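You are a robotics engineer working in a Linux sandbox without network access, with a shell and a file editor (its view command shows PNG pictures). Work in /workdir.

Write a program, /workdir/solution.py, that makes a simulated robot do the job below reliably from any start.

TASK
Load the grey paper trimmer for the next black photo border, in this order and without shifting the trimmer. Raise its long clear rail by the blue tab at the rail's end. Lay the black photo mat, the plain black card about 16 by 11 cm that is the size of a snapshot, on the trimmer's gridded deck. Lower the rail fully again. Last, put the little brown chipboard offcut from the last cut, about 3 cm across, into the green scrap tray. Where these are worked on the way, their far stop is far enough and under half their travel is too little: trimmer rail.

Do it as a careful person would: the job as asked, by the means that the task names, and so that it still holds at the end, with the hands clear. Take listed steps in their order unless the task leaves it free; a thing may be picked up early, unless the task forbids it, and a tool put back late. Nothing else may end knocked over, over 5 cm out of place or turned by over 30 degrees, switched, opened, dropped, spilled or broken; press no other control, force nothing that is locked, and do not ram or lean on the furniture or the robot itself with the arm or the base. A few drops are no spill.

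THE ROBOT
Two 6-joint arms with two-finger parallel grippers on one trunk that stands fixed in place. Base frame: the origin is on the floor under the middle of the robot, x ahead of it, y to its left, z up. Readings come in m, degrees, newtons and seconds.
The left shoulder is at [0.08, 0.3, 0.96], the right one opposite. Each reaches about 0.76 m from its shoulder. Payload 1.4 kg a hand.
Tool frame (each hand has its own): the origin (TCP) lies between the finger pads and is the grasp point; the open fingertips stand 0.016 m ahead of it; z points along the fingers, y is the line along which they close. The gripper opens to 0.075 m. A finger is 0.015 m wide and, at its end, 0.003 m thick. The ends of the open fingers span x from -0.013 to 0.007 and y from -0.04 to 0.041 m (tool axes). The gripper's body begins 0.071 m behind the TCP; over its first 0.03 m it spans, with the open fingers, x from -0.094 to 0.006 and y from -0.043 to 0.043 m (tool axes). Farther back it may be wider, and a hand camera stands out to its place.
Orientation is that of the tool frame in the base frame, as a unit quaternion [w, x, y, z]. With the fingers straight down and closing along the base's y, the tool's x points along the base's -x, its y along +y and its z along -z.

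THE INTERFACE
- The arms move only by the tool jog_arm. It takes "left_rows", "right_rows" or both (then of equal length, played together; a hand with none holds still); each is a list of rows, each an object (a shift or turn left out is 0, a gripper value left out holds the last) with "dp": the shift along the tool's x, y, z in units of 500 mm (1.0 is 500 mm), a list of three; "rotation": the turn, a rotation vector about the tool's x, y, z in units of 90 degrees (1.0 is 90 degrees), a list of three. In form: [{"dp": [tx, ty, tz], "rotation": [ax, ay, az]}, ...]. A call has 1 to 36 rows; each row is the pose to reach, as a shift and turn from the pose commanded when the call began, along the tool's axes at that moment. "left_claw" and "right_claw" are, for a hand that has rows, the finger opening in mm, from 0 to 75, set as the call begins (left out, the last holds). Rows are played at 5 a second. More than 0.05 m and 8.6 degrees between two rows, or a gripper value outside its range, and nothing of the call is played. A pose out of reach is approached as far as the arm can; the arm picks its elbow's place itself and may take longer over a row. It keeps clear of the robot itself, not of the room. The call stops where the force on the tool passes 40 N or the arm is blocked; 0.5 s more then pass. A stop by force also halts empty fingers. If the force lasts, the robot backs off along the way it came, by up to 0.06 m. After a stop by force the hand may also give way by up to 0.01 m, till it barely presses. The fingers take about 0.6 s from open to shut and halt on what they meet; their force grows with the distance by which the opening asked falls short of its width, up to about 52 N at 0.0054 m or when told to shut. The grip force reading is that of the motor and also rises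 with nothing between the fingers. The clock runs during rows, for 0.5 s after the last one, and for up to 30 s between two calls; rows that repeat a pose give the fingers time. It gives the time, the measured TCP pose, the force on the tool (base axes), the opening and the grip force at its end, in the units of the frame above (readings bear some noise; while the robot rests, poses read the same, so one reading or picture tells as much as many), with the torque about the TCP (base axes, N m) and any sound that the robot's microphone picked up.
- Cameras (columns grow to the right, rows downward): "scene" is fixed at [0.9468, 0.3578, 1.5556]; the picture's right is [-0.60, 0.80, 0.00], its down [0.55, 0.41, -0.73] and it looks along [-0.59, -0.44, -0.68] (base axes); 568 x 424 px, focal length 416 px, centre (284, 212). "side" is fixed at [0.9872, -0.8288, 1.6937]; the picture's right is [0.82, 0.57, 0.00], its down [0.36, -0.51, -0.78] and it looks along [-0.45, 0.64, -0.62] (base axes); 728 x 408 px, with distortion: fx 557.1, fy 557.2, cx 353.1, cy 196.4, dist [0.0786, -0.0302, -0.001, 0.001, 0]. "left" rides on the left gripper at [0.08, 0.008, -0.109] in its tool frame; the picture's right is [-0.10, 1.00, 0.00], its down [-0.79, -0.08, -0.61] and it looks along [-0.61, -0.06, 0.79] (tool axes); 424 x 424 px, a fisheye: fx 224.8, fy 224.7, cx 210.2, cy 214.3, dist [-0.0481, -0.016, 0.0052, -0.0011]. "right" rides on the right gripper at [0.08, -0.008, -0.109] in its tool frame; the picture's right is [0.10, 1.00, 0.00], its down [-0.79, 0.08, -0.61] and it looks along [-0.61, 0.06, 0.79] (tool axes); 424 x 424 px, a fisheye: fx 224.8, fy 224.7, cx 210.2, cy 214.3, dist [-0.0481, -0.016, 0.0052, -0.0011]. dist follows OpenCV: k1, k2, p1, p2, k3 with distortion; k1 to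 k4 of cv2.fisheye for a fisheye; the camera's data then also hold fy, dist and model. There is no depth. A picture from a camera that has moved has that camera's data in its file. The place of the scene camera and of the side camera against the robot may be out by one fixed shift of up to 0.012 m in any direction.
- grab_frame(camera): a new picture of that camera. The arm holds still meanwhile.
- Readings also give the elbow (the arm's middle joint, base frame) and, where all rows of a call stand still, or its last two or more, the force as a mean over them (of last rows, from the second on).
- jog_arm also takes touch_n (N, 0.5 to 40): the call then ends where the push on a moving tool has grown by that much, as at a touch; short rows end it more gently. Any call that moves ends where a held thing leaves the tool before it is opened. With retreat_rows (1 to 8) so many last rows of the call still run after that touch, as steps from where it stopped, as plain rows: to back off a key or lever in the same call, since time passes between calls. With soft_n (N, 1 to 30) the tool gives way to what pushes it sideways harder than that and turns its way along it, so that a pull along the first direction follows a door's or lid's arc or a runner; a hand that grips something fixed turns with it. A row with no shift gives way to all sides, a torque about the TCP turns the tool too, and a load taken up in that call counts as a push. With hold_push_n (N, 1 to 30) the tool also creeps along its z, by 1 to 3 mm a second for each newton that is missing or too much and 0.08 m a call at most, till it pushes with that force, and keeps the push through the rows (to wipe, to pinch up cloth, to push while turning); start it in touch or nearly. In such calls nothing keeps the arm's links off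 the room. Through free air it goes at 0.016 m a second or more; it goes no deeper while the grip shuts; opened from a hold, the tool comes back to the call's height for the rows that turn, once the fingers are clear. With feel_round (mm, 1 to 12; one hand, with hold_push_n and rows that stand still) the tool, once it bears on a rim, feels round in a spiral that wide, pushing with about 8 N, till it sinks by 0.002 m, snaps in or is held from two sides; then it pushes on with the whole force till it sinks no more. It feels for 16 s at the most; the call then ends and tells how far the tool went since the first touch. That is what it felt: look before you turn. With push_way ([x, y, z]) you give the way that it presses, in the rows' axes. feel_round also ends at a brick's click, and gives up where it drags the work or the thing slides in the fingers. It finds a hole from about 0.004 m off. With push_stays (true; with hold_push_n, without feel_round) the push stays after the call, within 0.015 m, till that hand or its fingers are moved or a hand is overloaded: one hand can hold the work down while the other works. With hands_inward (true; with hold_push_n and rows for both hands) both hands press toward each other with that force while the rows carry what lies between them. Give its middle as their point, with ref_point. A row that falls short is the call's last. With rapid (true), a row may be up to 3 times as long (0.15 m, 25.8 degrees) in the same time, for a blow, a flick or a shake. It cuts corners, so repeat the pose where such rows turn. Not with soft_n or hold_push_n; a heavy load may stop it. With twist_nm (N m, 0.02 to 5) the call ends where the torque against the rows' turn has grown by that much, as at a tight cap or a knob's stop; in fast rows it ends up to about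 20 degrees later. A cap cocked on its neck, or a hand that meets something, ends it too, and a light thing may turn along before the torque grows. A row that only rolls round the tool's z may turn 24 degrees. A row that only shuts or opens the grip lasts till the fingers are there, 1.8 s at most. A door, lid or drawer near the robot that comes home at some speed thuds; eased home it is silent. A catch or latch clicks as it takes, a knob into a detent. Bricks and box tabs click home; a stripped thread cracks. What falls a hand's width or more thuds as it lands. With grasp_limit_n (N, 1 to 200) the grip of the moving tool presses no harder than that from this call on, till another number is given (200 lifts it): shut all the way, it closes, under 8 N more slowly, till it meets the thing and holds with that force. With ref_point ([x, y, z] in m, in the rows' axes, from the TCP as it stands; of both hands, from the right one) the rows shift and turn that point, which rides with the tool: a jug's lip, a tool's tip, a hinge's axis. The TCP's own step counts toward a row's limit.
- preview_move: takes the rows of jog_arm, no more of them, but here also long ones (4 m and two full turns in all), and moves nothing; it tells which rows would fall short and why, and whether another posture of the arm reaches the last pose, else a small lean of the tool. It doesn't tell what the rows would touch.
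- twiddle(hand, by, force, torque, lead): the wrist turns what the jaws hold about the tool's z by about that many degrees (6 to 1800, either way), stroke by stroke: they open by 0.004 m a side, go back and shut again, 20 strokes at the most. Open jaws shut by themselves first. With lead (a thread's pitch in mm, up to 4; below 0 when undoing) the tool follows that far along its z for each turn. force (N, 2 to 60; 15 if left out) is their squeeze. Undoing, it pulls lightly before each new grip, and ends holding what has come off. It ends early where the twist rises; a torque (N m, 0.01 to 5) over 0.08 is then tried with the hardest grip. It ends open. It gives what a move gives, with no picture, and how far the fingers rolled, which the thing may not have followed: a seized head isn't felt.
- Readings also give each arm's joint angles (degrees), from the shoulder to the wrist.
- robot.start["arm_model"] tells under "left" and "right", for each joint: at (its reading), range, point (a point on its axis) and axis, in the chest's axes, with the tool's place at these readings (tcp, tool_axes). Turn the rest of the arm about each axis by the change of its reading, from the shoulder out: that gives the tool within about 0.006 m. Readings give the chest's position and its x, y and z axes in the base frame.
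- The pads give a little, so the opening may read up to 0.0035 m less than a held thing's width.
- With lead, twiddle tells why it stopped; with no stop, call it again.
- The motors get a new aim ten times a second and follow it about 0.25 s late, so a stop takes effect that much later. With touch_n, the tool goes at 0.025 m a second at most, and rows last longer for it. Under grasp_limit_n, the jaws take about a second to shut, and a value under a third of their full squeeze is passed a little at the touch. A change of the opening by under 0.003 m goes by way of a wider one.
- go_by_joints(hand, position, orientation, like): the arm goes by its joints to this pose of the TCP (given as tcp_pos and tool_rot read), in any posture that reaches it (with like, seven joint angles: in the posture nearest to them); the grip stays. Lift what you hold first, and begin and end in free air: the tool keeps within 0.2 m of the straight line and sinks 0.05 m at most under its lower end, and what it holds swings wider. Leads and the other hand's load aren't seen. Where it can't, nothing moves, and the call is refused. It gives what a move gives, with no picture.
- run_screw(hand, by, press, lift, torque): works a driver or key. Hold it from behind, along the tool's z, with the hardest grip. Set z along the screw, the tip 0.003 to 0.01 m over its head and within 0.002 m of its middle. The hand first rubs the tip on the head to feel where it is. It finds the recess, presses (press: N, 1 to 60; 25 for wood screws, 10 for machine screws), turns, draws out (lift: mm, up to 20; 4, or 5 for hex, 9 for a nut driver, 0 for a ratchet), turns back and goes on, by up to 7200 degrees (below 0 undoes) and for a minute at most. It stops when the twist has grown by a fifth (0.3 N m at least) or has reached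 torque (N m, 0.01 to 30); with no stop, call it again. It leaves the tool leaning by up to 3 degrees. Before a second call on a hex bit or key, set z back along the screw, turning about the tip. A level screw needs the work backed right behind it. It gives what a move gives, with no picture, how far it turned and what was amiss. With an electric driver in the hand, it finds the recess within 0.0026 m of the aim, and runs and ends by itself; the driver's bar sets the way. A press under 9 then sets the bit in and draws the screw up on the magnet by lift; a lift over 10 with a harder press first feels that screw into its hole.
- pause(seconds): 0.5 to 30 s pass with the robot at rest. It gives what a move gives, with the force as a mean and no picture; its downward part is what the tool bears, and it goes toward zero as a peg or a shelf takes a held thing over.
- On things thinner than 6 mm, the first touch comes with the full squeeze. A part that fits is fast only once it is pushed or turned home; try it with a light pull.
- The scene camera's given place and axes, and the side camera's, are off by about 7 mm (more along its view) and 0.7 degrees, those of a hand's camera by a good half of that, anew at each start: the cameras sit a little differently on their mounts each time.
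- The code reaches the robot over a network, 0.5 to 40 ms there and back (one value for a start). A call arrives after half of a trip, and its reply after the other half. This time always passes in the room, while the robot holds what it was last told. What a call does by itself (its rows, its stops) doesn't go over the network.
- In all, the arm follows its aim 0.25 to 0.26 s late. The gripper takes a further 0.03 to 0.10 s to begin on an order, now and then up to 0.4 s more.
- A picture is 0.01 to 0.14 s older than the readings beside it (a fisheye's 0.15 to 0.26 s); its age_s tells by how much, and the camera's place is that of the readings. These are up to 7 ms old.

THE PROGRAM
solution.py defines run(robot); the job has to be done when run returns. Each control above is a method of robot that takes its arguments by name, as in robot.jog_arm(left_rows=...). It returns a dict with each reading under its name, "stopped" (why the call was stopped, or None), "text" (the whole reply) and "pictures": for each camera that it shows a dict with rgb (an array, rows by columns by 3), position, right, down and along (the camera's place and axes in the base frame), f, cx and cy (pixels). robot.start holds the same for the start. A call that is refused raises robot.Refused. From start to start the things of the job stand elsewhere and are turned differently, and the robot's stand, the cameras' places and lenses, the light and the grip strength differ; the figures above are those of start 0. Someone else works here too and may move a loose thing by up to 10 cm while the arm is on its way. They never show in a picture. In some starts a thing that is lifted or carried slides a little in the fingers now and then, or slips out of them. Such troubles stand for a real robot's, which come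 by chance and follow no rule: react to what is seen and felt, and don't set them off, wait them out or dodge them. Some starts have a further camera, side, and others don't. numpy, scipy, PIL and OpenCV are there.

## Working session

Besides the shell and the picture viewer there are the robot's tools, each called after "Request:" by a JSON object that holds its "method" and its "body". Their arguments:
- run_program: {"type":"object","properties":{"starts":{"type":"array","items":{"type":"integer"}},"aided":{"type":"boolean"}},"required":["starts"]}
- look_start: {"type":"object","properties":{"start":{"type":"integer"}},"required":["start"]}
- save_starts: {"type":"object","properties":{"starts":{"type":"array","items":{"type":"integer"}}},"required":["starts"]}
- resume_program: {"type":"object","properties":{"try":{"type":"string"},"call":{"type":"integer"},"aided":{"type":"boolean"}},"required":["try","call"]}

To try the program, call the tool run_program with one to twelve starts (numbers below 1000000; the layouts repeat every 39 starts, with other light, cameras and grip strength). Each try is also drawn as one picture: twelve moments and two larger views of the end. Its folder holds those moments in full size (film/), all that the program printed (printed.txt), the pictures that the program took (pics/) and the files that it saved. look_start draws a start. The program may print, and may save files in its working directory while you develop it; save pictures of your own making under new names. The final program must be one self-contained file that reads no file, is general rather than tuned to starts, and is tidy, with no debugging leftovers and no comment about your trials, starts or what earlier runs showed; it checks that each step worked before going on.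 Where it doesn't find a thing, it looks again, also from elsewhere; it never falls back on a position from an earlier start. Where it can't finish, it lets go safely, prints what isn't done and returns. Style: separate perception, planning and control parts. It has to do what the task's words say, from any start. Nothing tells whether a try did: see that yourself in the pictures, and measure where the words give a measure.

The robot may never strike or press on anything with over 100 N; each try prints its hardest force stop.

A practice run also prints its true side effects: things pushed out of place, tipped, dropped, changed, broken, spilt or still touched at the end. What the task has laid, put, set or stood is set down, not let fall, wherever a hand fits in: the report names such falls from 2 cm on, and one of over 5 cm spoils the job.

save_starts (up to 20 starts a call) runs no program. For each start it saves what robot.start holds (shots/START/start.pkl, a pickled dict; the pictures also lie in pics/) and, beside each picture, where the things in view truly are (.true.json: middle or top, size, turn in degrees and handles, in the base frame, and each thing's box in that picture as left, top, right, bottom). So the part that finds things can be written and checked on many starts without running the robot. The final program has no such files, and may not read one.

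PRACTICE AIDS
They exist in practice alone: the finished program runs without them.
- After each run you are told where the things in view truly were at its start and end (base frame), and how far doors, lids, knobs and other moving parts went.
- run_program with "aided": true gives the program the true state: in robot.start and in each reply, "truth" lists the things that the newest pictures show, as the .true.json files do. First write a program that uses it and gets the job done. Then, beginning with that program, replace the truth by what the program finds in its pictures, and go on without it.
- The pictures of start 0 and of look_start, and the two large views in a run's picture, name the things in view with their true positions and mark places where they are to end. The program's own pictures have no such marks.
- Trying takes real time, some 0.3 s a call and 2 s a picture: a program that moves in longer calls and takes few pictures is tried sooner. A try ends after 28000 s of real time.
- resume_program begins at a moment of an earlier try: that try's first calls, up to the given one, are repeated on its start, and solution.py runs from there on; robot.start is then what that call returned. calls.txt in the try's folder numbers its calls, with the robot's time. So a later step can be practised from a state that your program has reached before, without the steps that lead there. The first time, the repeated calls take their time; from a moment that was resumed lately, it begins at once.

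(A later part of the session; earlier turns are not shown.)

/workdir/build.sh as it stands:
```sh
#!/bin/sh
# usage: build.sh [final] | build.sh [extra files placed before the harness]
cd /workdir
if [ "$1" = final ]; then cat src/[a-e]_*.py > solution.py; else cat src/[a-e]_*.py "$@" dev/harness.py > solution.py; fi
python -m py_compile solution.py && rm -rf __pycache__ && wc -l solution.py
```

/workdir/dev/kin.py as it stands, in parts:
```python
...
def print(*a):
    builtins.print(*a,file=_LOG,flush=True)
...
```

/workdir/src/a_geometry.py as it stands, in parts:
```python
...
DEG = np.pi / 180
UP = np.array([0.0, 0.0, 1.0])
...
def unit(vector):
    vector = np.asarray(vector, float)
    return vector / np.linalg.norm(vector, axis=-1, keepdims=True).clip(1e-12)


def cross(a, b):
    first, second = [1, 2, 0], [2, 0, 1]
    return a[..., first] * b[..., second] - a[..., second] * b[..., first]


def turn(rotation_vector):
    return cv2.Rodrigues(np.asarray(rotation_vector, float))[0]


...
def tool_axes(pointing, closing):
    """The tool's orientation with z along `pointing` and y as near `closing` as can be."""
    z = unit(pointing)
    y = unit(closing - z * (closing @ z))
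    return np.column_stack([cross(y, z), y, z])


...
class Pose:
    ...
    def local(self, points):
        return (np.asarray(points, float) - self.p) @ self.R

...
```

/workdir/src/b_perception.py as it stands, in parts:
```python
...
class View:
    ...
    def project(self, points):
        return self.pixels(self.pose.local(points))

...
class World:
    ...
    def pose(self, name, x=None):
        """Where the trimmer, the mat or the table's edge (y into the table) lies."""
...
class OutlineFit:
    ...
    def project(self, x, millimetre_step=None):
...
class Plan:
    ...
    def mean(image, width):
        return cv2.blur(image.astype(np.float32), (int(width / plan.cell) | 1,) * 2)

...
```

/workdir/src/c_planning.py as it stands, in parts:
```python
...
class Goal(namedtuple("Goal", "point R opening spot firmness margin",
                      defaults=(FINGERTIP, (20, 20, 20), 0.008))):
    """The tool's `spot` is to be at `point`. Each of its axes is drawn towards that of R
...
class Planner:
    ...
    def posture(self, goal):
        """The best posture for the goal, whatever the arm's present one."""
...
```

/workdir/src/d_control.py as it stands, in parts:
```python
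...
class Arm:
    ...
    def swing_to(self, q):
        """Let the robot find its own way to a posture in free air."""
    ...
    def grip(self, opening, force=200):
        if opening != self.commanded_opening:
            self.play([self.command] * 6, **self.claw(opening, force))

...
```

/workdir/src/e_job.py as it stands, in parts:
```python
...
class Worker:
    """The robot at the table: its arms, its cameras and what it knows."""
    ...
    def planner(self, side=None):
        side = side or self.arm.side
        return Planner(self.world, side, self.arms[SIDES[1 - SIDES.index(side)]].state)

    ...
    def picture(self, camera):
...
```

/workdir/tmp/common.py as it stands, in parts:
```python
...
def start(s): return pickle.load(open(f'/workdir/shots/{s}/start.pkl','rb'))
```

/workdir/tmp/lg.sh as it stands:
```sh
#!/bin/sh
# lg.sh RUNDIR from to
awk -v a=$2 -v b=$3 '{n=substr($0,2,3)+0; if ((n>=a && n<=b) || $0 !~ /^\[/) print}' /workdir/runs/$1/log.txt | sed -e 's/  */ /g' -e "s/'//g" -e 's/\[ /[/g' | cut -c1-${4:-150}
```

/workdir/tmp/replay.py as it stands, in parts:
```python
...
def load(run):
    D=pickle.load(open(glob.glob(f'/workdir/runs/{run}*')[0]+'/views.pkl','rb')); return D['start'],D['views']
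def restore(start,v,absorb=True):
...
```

Request:
{"method": "run_program", "body": {"starts": [6,15,8,21], "aided": true}}

```text
start 6: the program ran to its end; ended at 937 s after 389 calls; force stops 0; side effects: none; picture: runs/016_start6/film.png
truly, at the start (base frame, m): trimmer rail middle [0.522, 0.37, 0.774], turned to -0.0 degrees (shut 0.0, open 100.0); black photo mat middle [0.23, 0.41, 0.762], its own corners [[0.148, 0.358, 0.76], [0.308, 0.352, 0.76], [0.312, 0.462, 0.76], [0.152, 0.468, 0.76]], 100% lying open; trimmer deck top [0.467, 0.38, 0.771], turned 0.0 degrees; chipboard offcut middle [0.146, 0.483, 0.761], turned 60.0 degrees; green scrap tray middle [0.202, 0.605, 0.775], turned -68.0 degrees; swing-out ruler middle [0.357, 0.395, 0.768], turned to 0.0 degrees (shut 0.0, open 90.0); paper trimmer middle [0.462, 0.384, 0.77], turned 0.0 degrees; width stop middle [0.48, 0.545, 0.779], slid to 0.0 (shut 0.0, open 0.09); beach snapshot middle [0.02, 0.43, 0.762], its own corners [[-0.052, 0.374, 0.76], [0.099, 0.384, 0.76], [0.092, 0.486, 0.76], [-0.059, 0.476, 0.761]], 100% lying open; fern card middle [0.35, 0.718, 0.763], its own corners [[0.343, 0.655, 0.76], [0.409, 0.693, 0.763], [0.358, 0.781, 0.762], [0.292, 0.743, 0.76]], 100% lying open
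truly, at the end (base frame, m): trimmer rail middle [0.524, 0.374, 0.774], turned to 0.1 degrees (shut 0.0, open 100.0); black photo mat middle [0.47, 0.376, 0.772], its own corners [[0.412, 0.454, 0.773], [0.418, 0.294, 0.769], [0.527, 0.298, 0.77], [0.522, 0.458, 0.773]], 100% lying open; trimmer deck top [0.468, 0.385, 0.771], turned 0.0 degrees; chipboard offcut middle [0.146, 0.483, 0.761], turned 60.0 degrees; green scrap tray middle [0.202, 0.605, 0.775], turned -68.0 degrees; hills snapshot middle [0.05, 0.605, 0.762], its own corners [[-0.028, 0.558, 0.76], [0.123, 0.55, 0.76], [0.128, 0.652, 0.76], [-0.023, 0.66, 0.76]], 100% lying open; fern card middle [0.35, 0.718, 0.763], its own corners [[0.343, 0.655, 0.76], [0.409, 0.693, 0.763], [0.358, 0.781, 0.762], [0.292, 0.743, 0.76]], 100% lying open; beach snapshot middle [0.02, 0.43, 0.762], its own corners [[-0.052, 0.374, 0.76], [0.099, 0.384, 0.76], [0.092, 0.486, 0.76], [-0.059, 0.476, 0.761]], 100% lying open; swing-out ruler middle [0.359, 0.4, 0.768], turned to 0.0 degrees (shut 0.0, open 90.0); journal card middle [0.015, 0.76, 0.761], its own corners [[-0.021, 0.707, 0.76], [0.055, 0.711, 0.76], [0.05, 0.813, 0.76], [-0.026, 0.809, 0.76]], 100% lying open; narrow black mat middle [0.085, 0.81, 0.761], its own corners [[0.074, 0.705, 0.76], [0.103, 0.706, 0.76], [0.096, 0.915, 0.76], [0.067, 0.914, 0.76]], 100% lying open; rubber brayer middle [-0.076, 0.675, 0.772], turned 3.0 degrees; black feather die-cut middle [0.4, 0.772, 0.763], turned 20.0 degrees; width stop middle [0.483, 0.549, 0.779], slid to 0.0 (shut 0.0, open 0.09); rubber roller middle [-0.08, 0.75, 0.776], turned to -0.1 degrees (shut 0.0, open 360.0); black compass die-cut middle [0.417, 0.802, 0.763], turned -3.0 degrees
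truly, parts that move: trimmer rail turns from 0 (shut) to 100 (open) degrees: -0 at the start, -0 to 99.6 on the way, 0.1 at the end; swing-out ruler turns from 0 (shut) to 90 (open) degrees: 0 at the start, 0 to 0 on the way, 0 at the end; width stop slides from 0 (shut) to 90 (open) mm: 0 at the start, 0 to 0 on the way, 0 at the end; rubber roller turns from 0 (shut) to 360 (open) degrees: -0.1 at the start, -0.1 to -0.1 on the way, -0.1 at the end; embosser lever turns from -9 (shut) to 0 (open) degrees: -9 at the start, -9 to -9 on the way, -9 at the end; tape runner cover turns from 0 (shut) to 105 (open) degrees: -0 at the start, -0 to -0 on the way, -0 at the end
Not done: put the offcut into the tray
Stopped because the offcut was not found

start 15: the program ran to its end; ended at 405 s after 152 calls; force stops 0; side effects: trimmer was pushed out of place; picture: runs/016_start15/film.png
truly, at the start (base frame, m): trimmer rail middle [0.472, 0.42, 0.774], turned to -0.0 degrees (shut 0.0, open 100.0); black photo mat middle [0.18, 0.46, 0.762], its own corners [[0.098, 0.408, 0.76], [0.258, 0.402, 0.76], [0.262, 0.512, 0.76], [0.102, 0.518, 0.76]], 100% lying open; trimmer deck top [0.417, 0.43, 0.771], turned 0.0 degrees; chipboard offcut middle [0.034, 0.555, 0.761], turned -35.0 degrees; green scrap tray middle [0.182, 0.654, 0.775], turned 174.0 degrees; fern card middle [0.3, 0.768, 0.763], its own corners [[0.293, 0.705, 0.76], [0.359, 0.743, 0.763], [0.308, 0.831, 0.762], [0.242, 0.793, 0.76]], 100% lying open; hills snapshot middle [0.0, 0.655, 0.762], its own corners [[-0.078, 0.608, 0.76], [0.073, 0.6, 0.76], [0.078, 0.702, 0.76], [-0.073, 0.71, 0.76]], 100% lying open; swing-out ruler middle [0.307, 0.445, 0.768], turned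 to 0.0 degrees (shut 0.0, open 90.0); width stop middle [0.43, 0.595, 0.779], slid to 0.0 (shut 0.0, open 0.09); black feather die-cut middle [0.35, 0.822, 0.763], turned 20.0 degrees; beach snapshot middle [-0.03, 0.48, 0.762], its own corners [[-0.102, 0.424, 0.76], [0.049, 0.434, 0.76], [0.042, 0.536, 0.76], [-0.109, 0.526, 0.761]], 100% lying open; narrow black mat middle [0.035, 0.86, 0.761], its own corners [[0.024, 0.755, 0.76], [0.053, 0.756, 0.76], [0.046, 0.965, 0.76], [0.017, 0.964, 0.76]], 100% lying open; black compass die-cut middle [0.367, 0.852, 0.763], turned -3.0 degrees; black wheel die-cut middle [0.354, 0.885, 0.763], turned 0.0 degrees; paper trimmer middle [0.412, 0.434, 0.77], turned 0.0 degrees; black arrow die-cut middle [0.341, 0.906, 0.763], turned 50.0 degrees
truly, at the end (base frame, m): trimmer rail middle [0.575, 0.443, 0.777], turned to -0.0 degrees (shut 0.0, open 100.0); black photo mat middle [0.429, 0.446, 0.777], its own corners [[0.375, 0.527, 0.776], [0.375, 0.367, 0.783], [0.483, 0.366, 0.778], [0.485, 0.526, 0.775]], 100% lying open; trimmer deck top [0.524, 0.468, 0.774], turned -15.0 degrees; chipboard offcut middle [0.034, 0.555, 0.761], turned -35.0 degrees; green scrap tray middle [0.182, 0.654, 0.775], turned 174.0 degrees; paper trimmer middle [0.521, 0.473, 0.773], turned -15.0 degrees; swing-out ruler middle [0.422, 0.511, 0.77], turned to 0.1 degrees (shut 0.0, open 90.0); width stop middle [0.581, 0.624, 0.779], slid to 0.0 (shut 0.0, open 0.09)
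truly, parts that move: trimmer rail turns from 0 (shut) to 100 (open) degrees: -0 at the start, -0 to 100 on the way, -0 at the end; swing-out ruler turns from 0 (shut) to 90 (open) degrees: 0 at the start, 0 to 0.1 on the way, 0.1 at the end; width stop slides from 0 (shut) to 90 (open) mm: 0 at the start, 0 to 0 on the way, 0 at the end
Not done: lower the rail
Not done: put the offcut into the tray
Stopped because it did not succeed

start 8: the program ran to its end; ended at 336 s after 136 calls; force stops 0; side effects: none; picture: runs/016_start8/film.png
truly, at the start (base frame, m): trimmer rail middle [0.631, -0.037, 0.774], turned to -0.0 degrees (shut 0.0, open 100.0); black photo mat middle [0.453, 0.198, 0.762], its own corners [[0.358, 0.219, 0.76], [0.467, 0.102, 0.76], [0.547, 0.177, 0.76], [0.438, 0.294, 0.76]], 100% lying open; trimmer deck top [0.599, 0.009, 0.771], turned -45.0 degrees; chipboard offcut middle [0.616, 0.282, 0.761], turned -5.0 degrees; green scrap tray middle [0.556, 0.346, 0.775], turned 39.0 degrees; beach snapshot middle [0.318, 0.361, 0.762], its own corners [[0.227, 0.372, 0.76], [0.342, 0.272, 0.76], [0.409, 0.349, 0.76], [0.294, 0.449, 0.761]], 100% lying open; hills snapshot middle [0.463, 0.463, 0.762], its own corners [[0.375, 0.485, 0.76], [0.476, 0.373, 0.76], [0.552, 0.441, 0.76], [0.45, 0.554, 0.76]], 100% lying open; swing-out ruler middle [0.532, 0.098, 0.768], turned to 0.0 degrees (shut 0.0, open 90.0); rubber brayer middle [0.424, 0.601, 0.772], turned -42.0 degrees; journal card middle [0.548, 0.598, 0.761], its own corners [[0.486, 0.585, 0.76], [0.542, 0.534, 0.76], [0.61, 0.61, 0.76], [0.554, 0.661, 0.76]], 100% lying open; paper trimmer middle [0.598, 0.015, 0.77], turned -45.0 degrees; fern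 card middle [0.756, 0.331, 0.763], its own corners [[0.706, 0.291, 0.76], [0.779, 0.272, 0.763], [0.805, 0.37, 0.762], [0.732, 0.39, 0.76]], 100% lying open; rubber roller middle [0.474, 0.658, 0.776], turned to -0.1 degrees (shut 0.0, open 360.0); narrow black mat middle [0.633, 0.583, 0.761], its own corners [[0.551, 0.516, 0.76], [0.572, 0.497, 0.76], [0.715, 0.65, 0.76], [0.694, 0.67, 0.76]], 100% lying open; width stop middle [0.725, 0.117, 0.779], slid to 0.0 (shut 0.0, open 0.09)
truly, at the end (base frame, m): trimmer rail middle [0.782, 0.115, 0.97], turned to 100.0 degrees (shut 0.0, open 100.0); black photo mat middle [0.602, 0.007, 0.774], its own corners [[0.616, 0.103, 0.774], [0.507, -0.013, 0.769], [0.587, -0.088, 0.77], [0.696, 0.028, 0.774]], 100% lying open; trimmer deck top [0.599, 0.008, 0.771], turned -45.0 degrees; chipboard offcut middle [0.616, 0.282, 0.761], turned -5.0 degrees; green scrap tray middle [0.556, 0.346, 0.775], turned 39.0 degrees; paper trimmer middle [0.599, 0.014, 0.77], turned -45.0 degrees; swing-out ruler middle [0.532, 0.096, 0.768], turned to 0.0 degrees (shut 0.0, open 90.0); width stop middle [0.724, 0.116, 0.779], slid to 0.0 (shut 0.0, open 0.09)
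truly, parts that move: trimmer rail turns from 0 (shut) to 100 (open) degrees: -0 at the start, -0 to 100 on the way, 100 at the end; swing-out ruler turns from 0 (shut) to 90 (open) degrees: 0 at the start, 0 to 0 on the way, 0 at the end; rubber roller turns from 0 (shut) to 360 (open) degrees: -0.1 at the start, -0.1 to -0.1 on the way, -0.1 at the end; width stop slides from 0 (shut) to 90 (open) mm: 0 at the start, 0 to 0 on the way, 0 at the end
Not done: lower the rail
Not done: put the offcut into the tray
Stopped because a move is out of reach

start 21: the program ran to its end; ended at 406 s after 194 calls; force stops 0; side effects: trimmer was pushed out of place; picture: runs/016_start21/film.png
truly, at the start (base frame, m): trimmer rail middle [0.522, 0.42, 0.774], turned to -0.0 degrees (shut 0.0, open 100.0); black photo mat middle [0.23, 0.46, 0.762], its own corners [[0.148, 0.408, 0.76], [0.308, 0.402, 0.76], [0.312, 0.512, 0.76], [0.152, 0.518, 0.76]], 100% lying open; trimmer deck top [0.467, 0.43, 0.771], turned 0.0 degrees; chipboard offcut middle [0.088, 0.583, 0.761], turned 56.0 degrees; green scrap tray middle [0.253, 0.605, 0.775], turned -126.0 degrees; hills snapshot middle [0.05, 0.655, 0.762], its own corners [[-0.028, 0.608, 0.76], [0.123, 0.6, 0.76], [0.128, 0.702, 0.76], [-0.023, 0.71, 0.76]], 100% lying open; fern card middle [0.35, 0.768, 0.763], its own corners [[0.343, 0.705, 0.76], [0.409, 0.743, 0.763], [0.358, 0.831, 0.762], [0.292, 0.793, 0.76]], 100% lying open; beach snapshot middle [0.02, 0.48, 0.762], its own corners [[-0.052, 0.424, 0.76], [0.099, 0.434, 0.76], [0.092, 0.536, 0.76], [-0.059, 0.526, 0.761]], 100% lying open; swing-out ruler middle [0.357, 0.445, 0.768], turned to 0.0 degrees (shut 0.0, open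 90.0); journal card middle [0.015, 0.81, 0.761], its own corners [[-0.021, 0.757, 0.76], [0.055, 0.761, 0.76], [0.05, 0.863, 0.76], [-0.026, 0.859, 0.76]], 100% lying open; narrow black mat middle [0.085, 0.86, 0.761], its own corners [[0.074, 0.755, 0.76], [0.103, 0.756, 0.76], [0.096, 0.965, 0.76], [0.067, 0.964, 0.76]], 100% lying open; rubber brayer middle [-0.076, 0.725, 0.772], turned 3.0 degrees; width stop middle [0.48, 0.595, 0.779], slid to 0.0 (shut 0.0, open 0.09); rubber roller middle [-0.08, 0.8, 0.776], turned to -0.1 degrees (shut 0.0, open 360.0); black compass die-cut middle [0.417, 0.852, 0.763], turned -3.0 degrees; paper trimmer middle [0.462, 0.434, 0.77], turned 0.0 degrees
truly, at the end (base frame, m): trimmer rail middle [0.582, 0.416, 0.774], turned to -0.0 degrees (shut 0.0, open 100.0); black photo mat middle [0.391, 0.429, 0.779], its own corners [[0.439, 0.51, 0.799], [0.43, 0.351, 0.807], [0.352, 0.348, 0.76], [0.335, 0.507, 0.769]], 99% lying open; trimmer deck top [0.526, 0.412, 0.771], turned 15.0 degrees; chipboard offcut middle [0.088, 0.583, 0.761], turned 56.0 degrees; green scrap tray middle [0.253, 0.605, 0.775], turned -126.0 degrees; hooked white snippet middle [0.412, 0.785, 0.763], its own corners [[0.41, 0.78, 0.763], [0.412, 0.781, 0.763], [0.416, 0.789, 0.763], [0.411, 0.791, 0.763]], 100% lying open; fern card middle [0.35, 0.768, 0.763], its own corners [[0.343, 0.705, 0.76], [0.409, 0.743, 0.763], [0.358, 0.831, 0.762], [0.292, 0.793, 0.76]], 100% lying open; black feather die-cut middle [0.4, 0.822, 0.763], turned 20.0 degrees; width stop middle [0.495, 0.574, 0.778], slid to 0.0 (shut 0.0, open 0.09); black compass die-cut middle [0.417, 0.852, 0.763], turned -3.0 degrees; orange wheel-print strip middle [0.564, 0.806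, 0.766], its own corners [[0.504, 0.725, 0.765], [0.642, 0.873, 0.766], [0.625, 0.888, 0.766], [0.487, 0.74, 0.765]], 100% lying open; black wheel die-cut middle [0.404, 0.885, 0.763], turned 0.0 degrees; black arrow die-cut middle [0.391, 0.906, 0.763], turned 50.0 degrees; big sheet of black cardstock middle [0.648, 0.802, 0.764], its own corners [[0.479, 0.748, 0.765], [0.623, 0.626, 0.763], [0.817, 0.856, 0.763], [0.673, 0.978, 0.765]], 100% lying open; swing-out ruler middle [0.416, 0.397, 0.766], turned to 0.0 degrees (shut 0.0, open 90.0); paper trimmer middle [0.52, 0.414, 0.769], turned 15.0 degrees
truly, parts that move: trimmer rail turns from 0 (shut) to 100 (open) degrees: -0 at the start, -0 to 100 on the way, -0 at the end; swing-out ruler turns from 0 (shut) to 90 (open) degrees: 0 at the start, 0 to 0 on the way, 0 at the end; width stop slides from 0 (shut) to 90 (open) mm: 0 at the start, 0 to 0 on the way, 0 at the end; rubber roller turns from 0 (shut) to 360 (open) degrees: -0.1 at the start, -0.1 to -0.1 on the way, -0.1 at the end; tape runner cover turns from 0 (shut) to 105 (open) degrees: -0 at the start, -0 to -0 on the way, -0 at the end
Not done: lay the mat on the deck
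Not done: lower the rail
Not done: put the offcut into the tray
Stopped because the arm finds no free way
```

```bash
cd /workdir/tmp && for r in 15 8 21; do echo == $r; grep -n "SETBACK\|STOP\|TRUE trimmer deck" ../runs/016_start$r/log.txt | sed -e 's/  */ /g' | cut -c1-170 | head -12; done
```

```text
== 15
3:[ 1 0] TRUE trimmer deck {'top': [0.417, 0.43, 0.771], 'yaw': 0.0}
115:[ 74 203] TRUE trimmer deck {'top': [0.524, 0.468, 0.774], 'yaw': -15.0}
== 8
3:[ 1 0] TRUE trimmer deck {'top': [0.599, 0.009, 0.771], 'yaw': -45.0}
64:[ 37 94] TRUE trimmer deck {'top': [0.599, 0.008, 0.771], 'yaw': -45.0}
128:[ 85 218] SETBACK a move is out of reach
141:[ 99 252] SETBACK a move is out of reach
154:[113 285] SETBACK a move is out of reach
167:[127 318] SETBACK a move is out of reach
== 21
3:[ 1 0] TRUE trimmer deck {'top': [0.467, 0.43, 0.771], 'yaw': 0.0}
114:[ 73 198] TRUE trimmer deck {'top': [0.526, 0.412, 0.771], 'yaw': 15.0}
126:[ 81 209] SETBACK the arm finds no free way
128:[ 83 219] SETBACK the arm finds no free way
141:[ 96 244] SETBACK the arm finds no free way
153:[108 263] SETBACK the arm finds no free way
165:[120 283] SETBACK the arm finds no free way
177:[132 302] SETBACK the arm finds no free way
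189:[144 322] SETBACK the arm finds no free way
201:[156 340] SETBACK the arm finds no free way
213:[168 358] SETBACK the arm finds no free way
225:[180 376] SETBACK the arm finds no free way
```

```bash
cd /workdir/tmp && ./lg.sh 016_start15 56 76; ./lg.sh 016_start21 62 74; ./lg.sh 016_start8 64 85
```

```text
[56 154] absorb left tmef -> mf [0. -0.4 -0.4]
[57 156] carry_mat>trace l tip [-165.9 -153.5 13.9] miss [-1.4 0.1 2.1] F [-1.6, -0.1, 1.4] w 43.7 0.1 
[58 156] absorb left tmef -> tmf [-1. -0.3 -0.8]
[59 158] carry_mat>approach>trace l tip [-173.7 -133.3 2.1] miss [-1.2 0.1 -1.3] F [-0.1, 0.0, 3.4] w 43.7 0.1 
[60 161] carry_mat>approach>trace l tip [-175.3 -120.9 -1.2] miss [1.5 -0.9 0.3] F [3.6, -3.8, -3.4] w 43.7 0.1 
[61 164] carry_mat>grip l tip [-176.1 -122.8 -6.7] miss [0.5 -2.7 -5.3] F [0.2, -3.6, -0.1] w 14.1 10.4 
[62 165] carry_mat>trace l tip [-175.9 -123.1 -1.1] miss [0.7 -4.2 -5.8] F [-1.6, 0.0, -1.9] w 13.7 29.5 
[63 166] carry_mat>trace l tip [-178.1 -121.2 2. ] miss [-1.7 -3.3 -9. ] F [1.2, -1.7, -4.2] w 13.3 27.9 
[64 168] carry_mat>trace l tip [-176.6 -116.6 19.9] miss [0.1 -2.1 -4.4] F [1.2, -4.5, -3.7] w 12.2 29.6 
[65 169] plan_carry => (2.713, (G25, G12, G14), (G30, G72, G72, G72)) 3.0s
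[66 181] carry_mat>trace l tip [-88.2 -44.7 71.5] miss [-60.3 0.3 12.4] F [-2.3, -2.3, 1.1] w 8.5 31.8 
[67 183] carry_mat>trace l tip [-48.5 -28.3 66.4] miss [-20.7 16.4 4.1] F [-5.3, -1.0, -3.7] w 8.5 32.1 
[68 186] carry_mat>approach>trace l tip [-38.9 -31.4 53.3] miss [0.1 2.2 0.1] F [-0.2, 1.1, -2.7] w 1.5 32.1 
[69 188] carry_mat>approach>trace l tip [-41.9 -36.8 36.8] miss [0.5 0.1 1.7] F [-1.2, -0.8, -2.0] w 1.5 32.5 
[70 190] carry_mat>grip l tip [-42. -36.7 36.6] miss [0.3 0.2 1.5] F [-0.9, 0.2, -0.9] w 35.5 0.0 
[71 196] carry_mat>trace l tip [-48.7 -38.8 75.7] miss [-0.5 -0.6 -1.1] F [1.0, 1.3, -2.3] w 35.5 0.0 
[72 201] locate_mat>look_at>travel l tip [-30.2 -8. 110.9] miss [-0.3 -0.5 -1.5] F [-4.2, -1.4, -1.0] w 35.5 0.1 
[73 203] locate_mat>look_at>grip l tip [-30.1 -8.2 110.9] miss [-0.3 -0.7 -1.4] F [-3.2, -1.6, -0.9] w 74.7 0.0 
[74 203] TRUE trimmer rail {now: -0.0}
[74 203] TRUE black photo mat {centre: [0.429, 0.446, 0.777], top_z: 0.783, yaw: -90, cz: [16, 23, 18, 15]}
[74 203] TRUE trimmer deck {top: [0.524, 0.468, 0.774], yaw: -15.0}
[74 203] absorb left tmef -> f [-0. -0. 0.]
[74 203] find_mat => False 0.5s
[76 203] find_mat => False 1.4s
[62 161] carry_mat>trace l tip [-175.6 -114.7 0.2] miss [-1.5 1.1 -2. ] F [2.6, -2.8, -5.0] w 6.4 50.3 
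[63 162] carry_mat>trace l tip [-175.9 -114.7 2.9] miss [-1.8 0.6 -3.6] F [2.1, -2.5, -5.1] w 6.4 49.8 
[64 164] plan_carry => (3.144, (G12, G12, G14), (G30, G72, G72, G72)) 2.0s
[65 174] carry_mat>trace l tip [-84. -73.6 59.1] miss [-54. -35.9 -5. ] F [-0.8, 0.1, -3.1] w 1.7 26.8 
[66 177] carry_mat>trace l tip [-31.2 -38.1 64.6] miss [0. 0.7 2.5] F [-1.5, -1.6, 2.0] w 1.7 26.4 
[67 180] carry_mat>approach>trace l tip [-34.3 -32. 54.8] miss [3.8 0. 7.5] F [0.0, -1.0, 4.4] w 1.7 26.1 
[68 182] carry_mat>approach>trace l tip [-42. -32.8 36.1] miss [2.6 0. 5.2] F [-1.0, -0.3, 1.0] w 1.7 26.2 
[69 184] carry_mat>grip l tip [-43.2 -33.5 32.6] miss [1.4 -0.6 1.6] F [-0.6, -0.3, -1.5] w 35.7 0.4 
[70 190] carry_mat>trace l tip [-49.6 -33.5 74.8] miss [-1.5 -1.3 -2.1] F [-0.4, -0.2, -4.3] w 35.7 0.1 
[71 196] locate_mat>look_at>travel l tip [-30.5 -5.8 112.1] miss [-1.2 0.2 -0.6] F [-5.7, -1.4, -1.5] w 35.7 0.0 
[72 198] locate_mat>look_at>grip l tip [-30.3 -6.3 112.3] miss [-1. -0.2 -0.4] F [1.7, -0.3, 0.5] w 74.8 0.0 
[73 198] TRUE trimmer rail {now: -0.0}
[73 198] TRUE black photo mat {centre: [0.391, 0.429, 0.779], top_z: 0.807, yaw: -93, cz: [39, 47, 0, 9]}
[73 198] TRUE trimmer deck {top: [0.526, 0.412, 0.771], yaw: 15.0}
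[73 198] absorb left tmef -> f [0. 0. -0.]
[73 198] find_mat => False 0.6s
[64 165] carry_mat>trace l tip [-212.5 -107.3 19.2] miss [-1.7 0.6 -1. ] F [0.8, -3.6, -2.7] w 1.6 28.0 
[65 166] plan_carry => (3.127, (G24, G12, G14), (G30, G72, G72, G72)) 2.6s
[66 178] carry_mat>trace l tip [-107.7 -46.8 47.1] miss [-70.8 -46.7 0.8] F [-0.2, -2.4, 3.7] w 1.6 27.5 
[67 180] carry_mat>trace l tip [-41. -2. 43.1] miss [-0.8 -0.7 -5. ] F [-3.1, 1.2, 3.7] w 1.6 27.6 
[68 182] carry_mat>approach>trace l tip [-42.1 0.2 43.6] miss [-0.6 -0.4 -2.6] F [-0.1, 0.8, -3.0] w 1.6 27.7 
[69 185] carry_mat>approach>trace l tip [-42.4 -1. 36.5] miss [-0. -0.9 -0.4] F [0.1, 1.0, -2.4] w 1.6 28.1 
[70 186] carry_mat>grip l tip [-42.8 -0.1 36. ] miss [-0.2 -0.7 -0.8] F [-0.8, -0.6, -2.3] w 35.6 0.0 
[71 192] carry_mat>trace l tip [-50.3 0.1 74.5] miss [-0.8 0.9 -2.4] F [-1.1, -0.1, -1.5] w 35.6 0.1 
[72 198] locate_mat>look_at>travel l tip [-60.4 -16. 95.6] miss [-1.6 0.3 -1.6] F [-3.7, 2.9, -0.1] w 35.6 0.0 
[73 200] locate_mat>look_at>grip l tip [-60.3 -16.6 95.8] miss [-1.6 -0.3 -1.3] F [0.1, 0.1, -0.5] w 74.5 0.1 
[74 200] TRUE black photo mat {centre: [0.602, 0.007, 0.774], top_z: 0.776, yaw: -133, cz: [14, 9, 10, 14]}
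[74 200] absorb left tmef -> tmf [0.1 -0. -0.2]
[74 200] absorb left m -> m [0. -0. -0.]
[74 200] find_mat => True 0.7s
[75 204] locate_rail>look_at>travel l tip [-77.1 -63.6 104.5] miss [0.9 -1.4 -3. ] F [5.8, -2.9, 0.9] w 74.5 0.1 
[76 204] absorb left tmef -> tmef [-0.2 0.3 -0.4]
[77 210] locate_rail>travel l tip [-33.9 230.9 386.8] miss [-0.6 0.7 3.2] F [5.0, -0.4, 0.3] w 74.5 0.0 
[78 210] absorb left tmef -> f [-0. -0. 0.]
[80 210] measure_rail => 1.758 0.3s
[81 212] turn_rail>travel l tip [-14.2 232.5 390.2] miss [-0.1 -0.2 5.4] F [-4.0, 0.2, 0.5] w 74.5 0.0 
[82 214] turn_rail>grip l tip [-14. 232.6 389.2] miss [0.1 -0.2 4.5] F [-6.8, 0.3, -0.3] w 55.6 0.1 
[83 215] turn_rail>trace l tip [-14. 233.5 385.8] miss [-0.1 1.1 1. ] F [-2.0, -0.5, 1.4] w 55.6 0.1 
[84 215] absorb left tmef -> f [-0. -0. 0.]
[85 218] turn_rail>approach>trace l tip [32.8 236.5 387.2] miss [0.6 0.4 -0. ] F [-0.9, -0.1, 1.1] w 55.6 0.0 
[85 218] SETBACK a move is out of reach
```

```bash
cd /workdir/runs && ls 016_start21/film 016_start15/film; sed -n 64,67p 016_start21/calls.txt | cut -c1-300
```

```text
016_start15/film:
00_0s.png
01_19s.png
02_55s.png
03_77s.png
04_99s.png
05_132s.png
06_168s.png
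07_209s.png
08_254s.png
09_296s.png
10_358s.png
11_405s.png

016_start21/film:
00_0s.png
01_33s.png
02_84s.png
03_120s.png
04_174s.png
05_228s.png
06_284s.png
07_323s.png
08_354s.png
09_372s.png
10_390s.png
11_406s.png
64 163.8 s pause
65 174.4 s jog_arm
66 177.4 s jog_arm
67 179.6 s jog_arm
```

View /workdir/runs/016_start21/film.png

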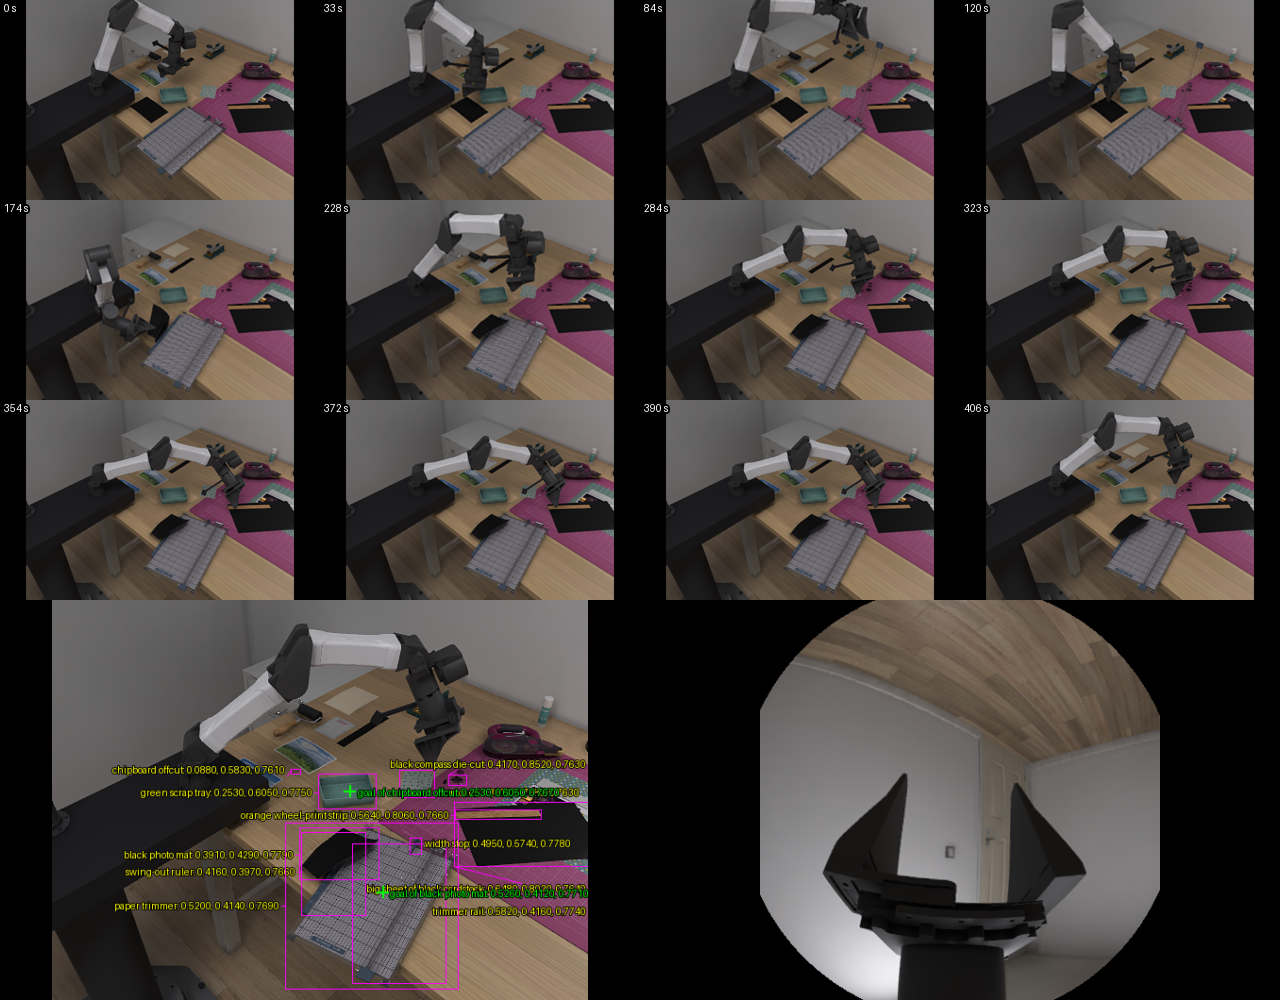

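```bash
cd /workdir/tmp && python - <<'E'
from PIL import Image
a=Image.open('../runs/016_start21/film/04_174s.png'); b=Image.open('../runs/016_start15/film/06_168s.png'); print(a.size)
w,h=a.size
o=Image.new('RGB',(1300,600))
o.paste(a.crop((int(w*.2),int(h*.38),int(w*.75),h)).resize((650,550),Image.LANCZOS).point(lambda v:min(255,int(255*(v/255)**.6))),(0,0))
o.paste(b.crop((int(w*.15),int(h*.38),int(w*.7),h)).resize((650,550),Image.LANCZOS).point(lambda v:min(255,int(255*(v/255)**.6))),(650,0)); o.save('a.png')
E
./lg.sh 016_start21 54 62; echo; ./lg.sh 016_start6 54 70 | grep carry_mat; echo; grep carry_mat ../runs/013_start15/log.txt | sed -e 's/  */ /g' | head -14
```

```text
(640, 400)
[54 145] carry_mat>grip l tip [-221.8 -106.1 102.1] miss [-1. 0.8 -0.4] F [-1.1, 0.3, -0.4] w 36.5 0.1 
[55 150] carry_mat>travel l tip [-176.1 -154.1 55.3] miss [-0.5 -0.1 0.3] F [-2.4, 3.0, 2.4] w 36.5 0.1 
[56 150] absorb left tmef -> tmf [-0.9 -0.2 -0.7]
[57 152] carry_mat>trace l tip [-177.5 -153.2 10. ] miss [-2. 1.5 2.5] F [-2.5, 1.2, 2.6] w 36.5 0.1 
[58 152] absorb left tmef -> tmf [0.1 -0.3 -0.6]
[59 154] carry_mat>approach>trace l tip [-177.4 -130.7 4.1] miss [-1.6 0.9 1.5] F [-0.3, 0.2, 2.1] w 36.5 0.0 
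[60 157] carry_mat>approach>trace l tip [-175.6 -115.7 -3.6] miss [-1.4 0.6 -1.7] F [-0.4, 0.0, 0.1] w 36.5 0.0 
[61 160] carry_mat>grip l tip [-175.6 -115.1 -2.1] miss [-1.5 1.2 -0.1] F [0.4, -0.5, 2.0] w 6.9 6.1 
[62 161] carry_mat>trace l tip [-175.6 -114.7 0.2] miss [-1.5 1.1 -2. ] F [2.6, -2.8, -5.0] w 6.4 50.3 

[54 155] carry_mat>grip l tip [-220. -84.4 104.8] miss [2.1 -0.9 0.4] F [1.5, -0.1, -1.5] w 43.0 0.0 
[55 159] carry_mat>travel l tip [-178.8 -149.2 60.5] miss [0.3 0. 0.5] F [-1.6, 1.8, 1.0] w 43.0 0.0 
[57 162] carry_mat>trace l tip [-179.3 -149.8 11. ] miss [-0.2 -0.1 -1. ] F [-1.3, 1.9, 2.0] w 43.0 0.1 
[59 164] carry_mat>approach>trace l tip [-180.2 -128.8 2. ] miss [-1.1 0.2 -0.7] F [0.4, -1.9, -2.6] w 43.0 0.2 
[60 166] carry_mat>approach>trace l tip [-179.1 -114.4 -3.8] miss [-1.1 -0. -0.8] F [1.6, -2.2, -1.9] w 43.0 0.1 
[61 169] carry_mat>grip l tip [-179. -113.9 -2.6] miss [-0.7 0.3 0.4] F [1.4, -2.6, -0.8] w 13.4 0.3 
[62 171] carry_mat>trace l tip [-179.6 -112.2 3. ] miss [-1.3 1.1 0.6] F [1.3, -2.0, -2.3] w 8.9 0.4 
[63 172] carry_mat>trace l tip [-179.4 -111. 8.7] miss [-1.3 1.2 0.7] F [0.9, -1.3, -3.2] w 4.5 0.0 
[64 173] carry_mat>trace l tip [-179.9 -109.1 19.6] miss [-1.6 0.5 0.5] F [-0.4, -0.5, -1.8] w 1.6 32.1 
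[66 187] carry_mat>trace l tip [-69.8 -70.7 55.6] miss [-37.8 -33.3 -7.5] F [-0.7, -1.8, 1.9] w 1.6 31.8 
[67 189] carry_mat>trace l tip [-31.7 -37.9 62.9] miss [0.2 -0.3 1. ] F [-0.6, -1.1, 3.0] w 1.6 31.5 
[68 191] carry_mat>approach>trace l tip [-36.5 -32.6 49.7] miss [1.2 0.8 2.1] F [-1.0, 0.3, 2.5] w 1.6 32.1 
[69 193] carry_mat>approach>trace l tip [-40.3 -33.7 36.1] miss [1.3 -0.7 2.2] F [-0.9, 0.9, 1.4] w 1.6 31.9 
[70 195] carry_mat>grip l tip [-41.4 -34.6 33.1] miss [0.1 -1.1 -0.9] F [-0.7, 0.8, -1.9] w 35.7 0.2 

[ 60 151] carry_mat>grip l tip [-203.4 -104.4 102.6] miss [-0.8 0. -0.8] F [-0.5, 0.6, -0.1] w 47.7 0.0 
[ 61 154] carry_mat>travel l tip [-197.2 -142.8 61.4] miss [ 0.5 -0.8 -0.7] F [-0.8, 1.9, 2.3] w 47.7 0.1 
[ 63 156] carry_mat>trace l tip [-196.6 -141.8 13.3] miss [ 0.7 0.4 -1.5] F [-1.5, -0.2, 1.4] w 47.7 0.1 
[ 65 159] carry_mat>approach>trace l tip [-202.6 -127.8 7.4] miss [ 3. -1.1 2.8] F [1.5, -3.2, 0.5] w 47.4 0.1 
[ 71 178] carry_mat>grip l tip [-202.9 -97.5 103.5] miss [-0.1 -0.8 0. ] F [2.8, -0.2, 0.4] w 42.5 0.1 
[ 72 185] carry_mat>travel l tip [-162.2 -139.2 65.8] miss [2.3 8.5 6.6] F [-0.8, 1.9, 2.3] w 42.5 0.1 
[ 73 187] carry_mat>travel l tip [-165.1 -147.2 59.5] miss [-0.5 -0.1 0.2] F [-0.5, 1.5, 1.7] w 42.5 0.0 
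[ 75 189] carry_mat>trace l tip [-164.6 -147.4 12.4] miss [-0.3 -0.4 0.9] F [-1.9, 1.0, 1.8] w 42.5 0.0 
[ 77 191] carry_mat>approach>trace l tip [-173.9 -127.1 1.7] miss [-1.3 0.4 -0.9] F [-0.6, -1.7, 0.3] w 42.5 0.0 
[ 78 193] carry_mat>approach>trace l tip [-176. -114.6 -2.5] miss [ 0.3 -0.1 -0. ] F [-0.6, -1.3, 2.2] w 42.5 0.0 
[ 79 196] carry_mat>grip l tip [-176.1 -113.7 -3.9] miss [ 0.2 0.8 -1.5] F [-0.7, -0.1, 2.6] w 12.6 1.1 
[ 80 198] carry_mat>trace l tip [-175.9 -111.6 5.1] miss [0.3 1.5 1.7] F [0.7, -0.8, -1.4] w 8.5 0.1 
[ 81 200] carry_mat>trace l tip [-178.2 -109.9 9.7] miss [-1.7 2.3 0.4] F [1.8, -1.0, -1.8] w 5.2 0.4 
[ 82 201] carry_mat>trace l tip [-177.3 -109.5 21. ] miss [-0.9 0.2 -0.4] F [0.7, -1.6, -2.6] w 1.5 33.0 
```

View /workdir/tmp/a.png

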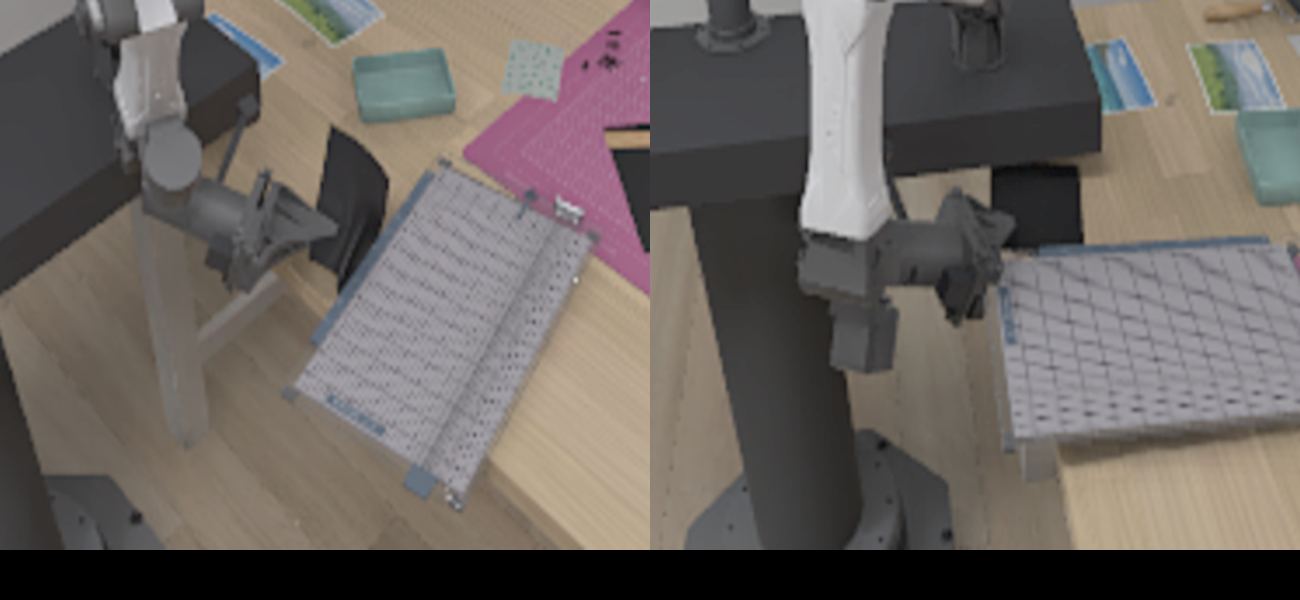

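```bash
cd /workdir && cat > tmp/probe_shape.py <<'E'

def run(robot):
    worker = Worker(robot); W = worker.world
    cam = np.array(robot.start["pictures"]["scene"]["position"]); P = worker.planner()
    point = np.array([0.62, 0.25, 1.33]); d = unit(point - cam); z = unit(cross(UP, d))
    for opening, roll in ((0, 0), (0, 90), (0, -90), (0.075, -90), (0.075, 90), (0.075, 0)):
        best = min((P.posture(Goal(point, tool_axes(z, s * d) @ turn(roll * DEG * UP), opening, np.array([-0.03, 0, -0.04]))) for s in ((1, -1) if roll == 0 else (1,))), key=lambda p: p.cost)
        print(best.feasible, round(best.cost))
        worker.arm.swing_to(best.q); worker.arm.grip(opening); worker.picture("scene")
E
./build.sh tmp/probe_shape.py
```

```text
1767 solution.py
```

Request:
{"method": "run_program", "body": {"starts": [0], "aided": true}}

```text
start 0: the program ran to its end; ended at 15 s after 14 calls; force stops 0; side effects: none; picture: runs/017_start0/film.png
truly, at the start (base frame, m): trimmer rail middle [0.595, -0.143, 0.774], turned to -0.0 degrees (shut 0.0, open 100.0); black photo mat middle [0.417, 0.092, 0.762], its own corners [[0.323, 0.113, 0.76], [0.432, -0.004, 0.76], [0.512, 0.071, 0.76], [0.403, 0.188, 0.76]], 100% lying open; trimmer deck top [0.563, -0.097, 0.771], turned -45.0 degrees; chipboard offcut middle [0.488, 0.142, 0.761], turned -38.0 degrees; green scrap tray middle [0.563, 0.191, 0.775], turned -51.0 degrees; hills snapshot middle [0.428, 0.357, 0.762], its own corners [[0.339, 0.379, 0.76], [0.441, 0.267, 0.76], [0.516, 0.335, 0.76], [0.415, 0.448, 0.76]], 100% lying open; beach snapshot middle [0.283, 0.255, 0.762], its own corners [[0.192, 0.266, 0.76], [0.307, 0.166, 0.76], [0.374, 0.243, 0.76], [0.259, 0.343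, 0.761]], 100% lying open; rubber brayer middle [0.388, 0.495, 0.772], turned -42.0 degrees; journal card middle [0.513, 0.491, 0.761], its own corners [[0.45, 0.479, 0.76], [0.506, 0.428, 0.76], [0.575, 0.504, 0.76], [0.519, 0.555, 0.76]], 100% lying open; rubber roller middle [0.438, 0.552, 0.776], turned to -0.1 degrees (shut 0.0, open 360.0); paper trimmer middle [0.563, -0.091, 0.77], turned -45.0 degrees; narrow black mat middle [0.597, 0.477, 0.761], its own corners [[0.515, 0.41, 0.76], [0.536, 0.391, 0.76], [0.68, 0.544, 0.76], [0.659, 0.564, 0.76]], 100% lying open; swing-out ruler middle [0.496, -0.008, 0.768], turned to 0.0 degrees (shut 0.0, open 90.0); fern card middle [0.72, 0.225, 0.763], its own corners [[0.671, 0.185, 0.76], [0.744, 0.166, 0.763], [0.77, 0.264, 0.762], [0.697, 0.284, 0.76]], 100% lying open; cream card blank middle [0.569, 0.654, 0.762], its own corners [[0.557, 0.564, 0.76], [0.658, 0.672, 0.76], [0.581, 0.744, 0.76], [0.48, 0.636, 0.76]], 100% lying open; width stop middle [0.689, 0.011, 0.779], slid to 0.0 (shut 0.0, open 0.09)
truly, at the end (base frame, m): trimmer rail middle [0.595, -0.143, 0.774], turned to -0.0 degrees (shut 0.0, open 100.0); black photo mat middle [0.417, 0.092, 0.762], its own corners [[0.323, 0.113, 0.76], [0.432, -0.004, 0.76], [0.512, 0.071, 0.76], [0.403, 0.188, 0.76]], 100% lying open; trimmer deck top [0.563, -0.097, 0.771], turned -45.0 degrees; chipboard offcut middle [0.488, 0.142, 0.761], turned -38.0 degrees; green scrap tray middle [0.563, 0.191, 0.775], turned -51.0 degrees; paper trimmer middle [0.563, -0.091, 0.77], turned -45.0 degrees; swing-out ruler middle [0.496, -0.008, 0.768], turned to 0.0 degrees (shut 0.0, open 90.0); width stop middle [0.689, 0.011, 0.779], slid to 0.0 (shut 0.0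, open 0.09)
truly, parts that move: trimmer rail turns from 0 (shut) to 100 (open) degrees: -0 at the start, -0 to -0 on the way, -0 at the end; rubber roller turns from 0 (shut) to 360 (open) degrees: -0.1 at the start, -0.1 to -0.1 on the way, -0.1 at the end; swing-out ruler turns from 0 (shut) to 90 (open) degrees: 0 at the start, 0 to 0 on the way, 0 at the end; width stop slides from 0 (shut) to 90 (open) mm: 0 at the start, 0 to 0 on the way, 0 at the end
True 90
True 149
True 41
True 41
True 149
True 90
```

```bash
cd /workdir/tmp && cat replay.py && cat > t9.py <<'E'
from replay import *
st,vs=load('017_start0'); tiles=[]
for v in vs:
    W,V=restore(st,v); sp=v['spheres']
    pts=np.array([c for c,r in sp[:29]]); rad=[r for c,r in sp[:29]]
    c=V.project(pts[:18].mean(0)); k=4.5; S=620
    M=np.array([[k,0,S/2-k*c[0]],[0,k,S/2-k*c[1]]]); im=cv2.warpAffine(v['pic']['rgb'],M,(S,S),flags=cv2.INTER_CUBIC)
    im=(255*(im/255)**.55).astype(np.uint8)
    for i,(p,r) in enumerate(zip(pts,rad)):
        u=M@np.r_[V.project(p),1]; cv2.circle(im,tuple(u.astype(int)),int(k*r*V.focal[0]/V.pose.local(p)[2]),(255,0,0) if i<6 else (0,255,0),1)
    tiles.append(im)
cv2.imwrite('a.png',np.vstack([np.hstack(tiles[:3]),np.hstack(tiles[3:])])[...,::-1])
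E
python t9.py
```

```text
import sys,glob,pickle,time; sys.path[:0]=['/workdir/tmp']
exec(''.join(open(f'/workdir/src/{n}.py').read() for n in('a_geometry','b_perception','c_planning')))
np.set_printoptions(suppress=True,linewidth=200,precision=1)
def load(run):
    D=pickle.load(open(glob.glob(f'/workdir/runs/{run}*')[0]+'/views.pkl','rb')); return D['start'],D['views']
def restore(start,v,absorb=True):
    W=World(start)
    for k,x in v['world'].items(): setattr(W,k,Pose(x[1],x[2]) if isinstance(x,tuple) and len(x)==3 and isinstance(x[0],str) else copy.deepcopy(x))
    view=View(v['name'],v['pic'],v['arm'] and ArmState(*v['arm'])); W.place_camera(view); view.spheres=v['spheres']
    if v['arm']:
        view.hide_own_gripper(W.mount(v['name']))
        if absorb: W.absorb(view,("trimmer","mat","edge","fingers"))
    return W,view
```

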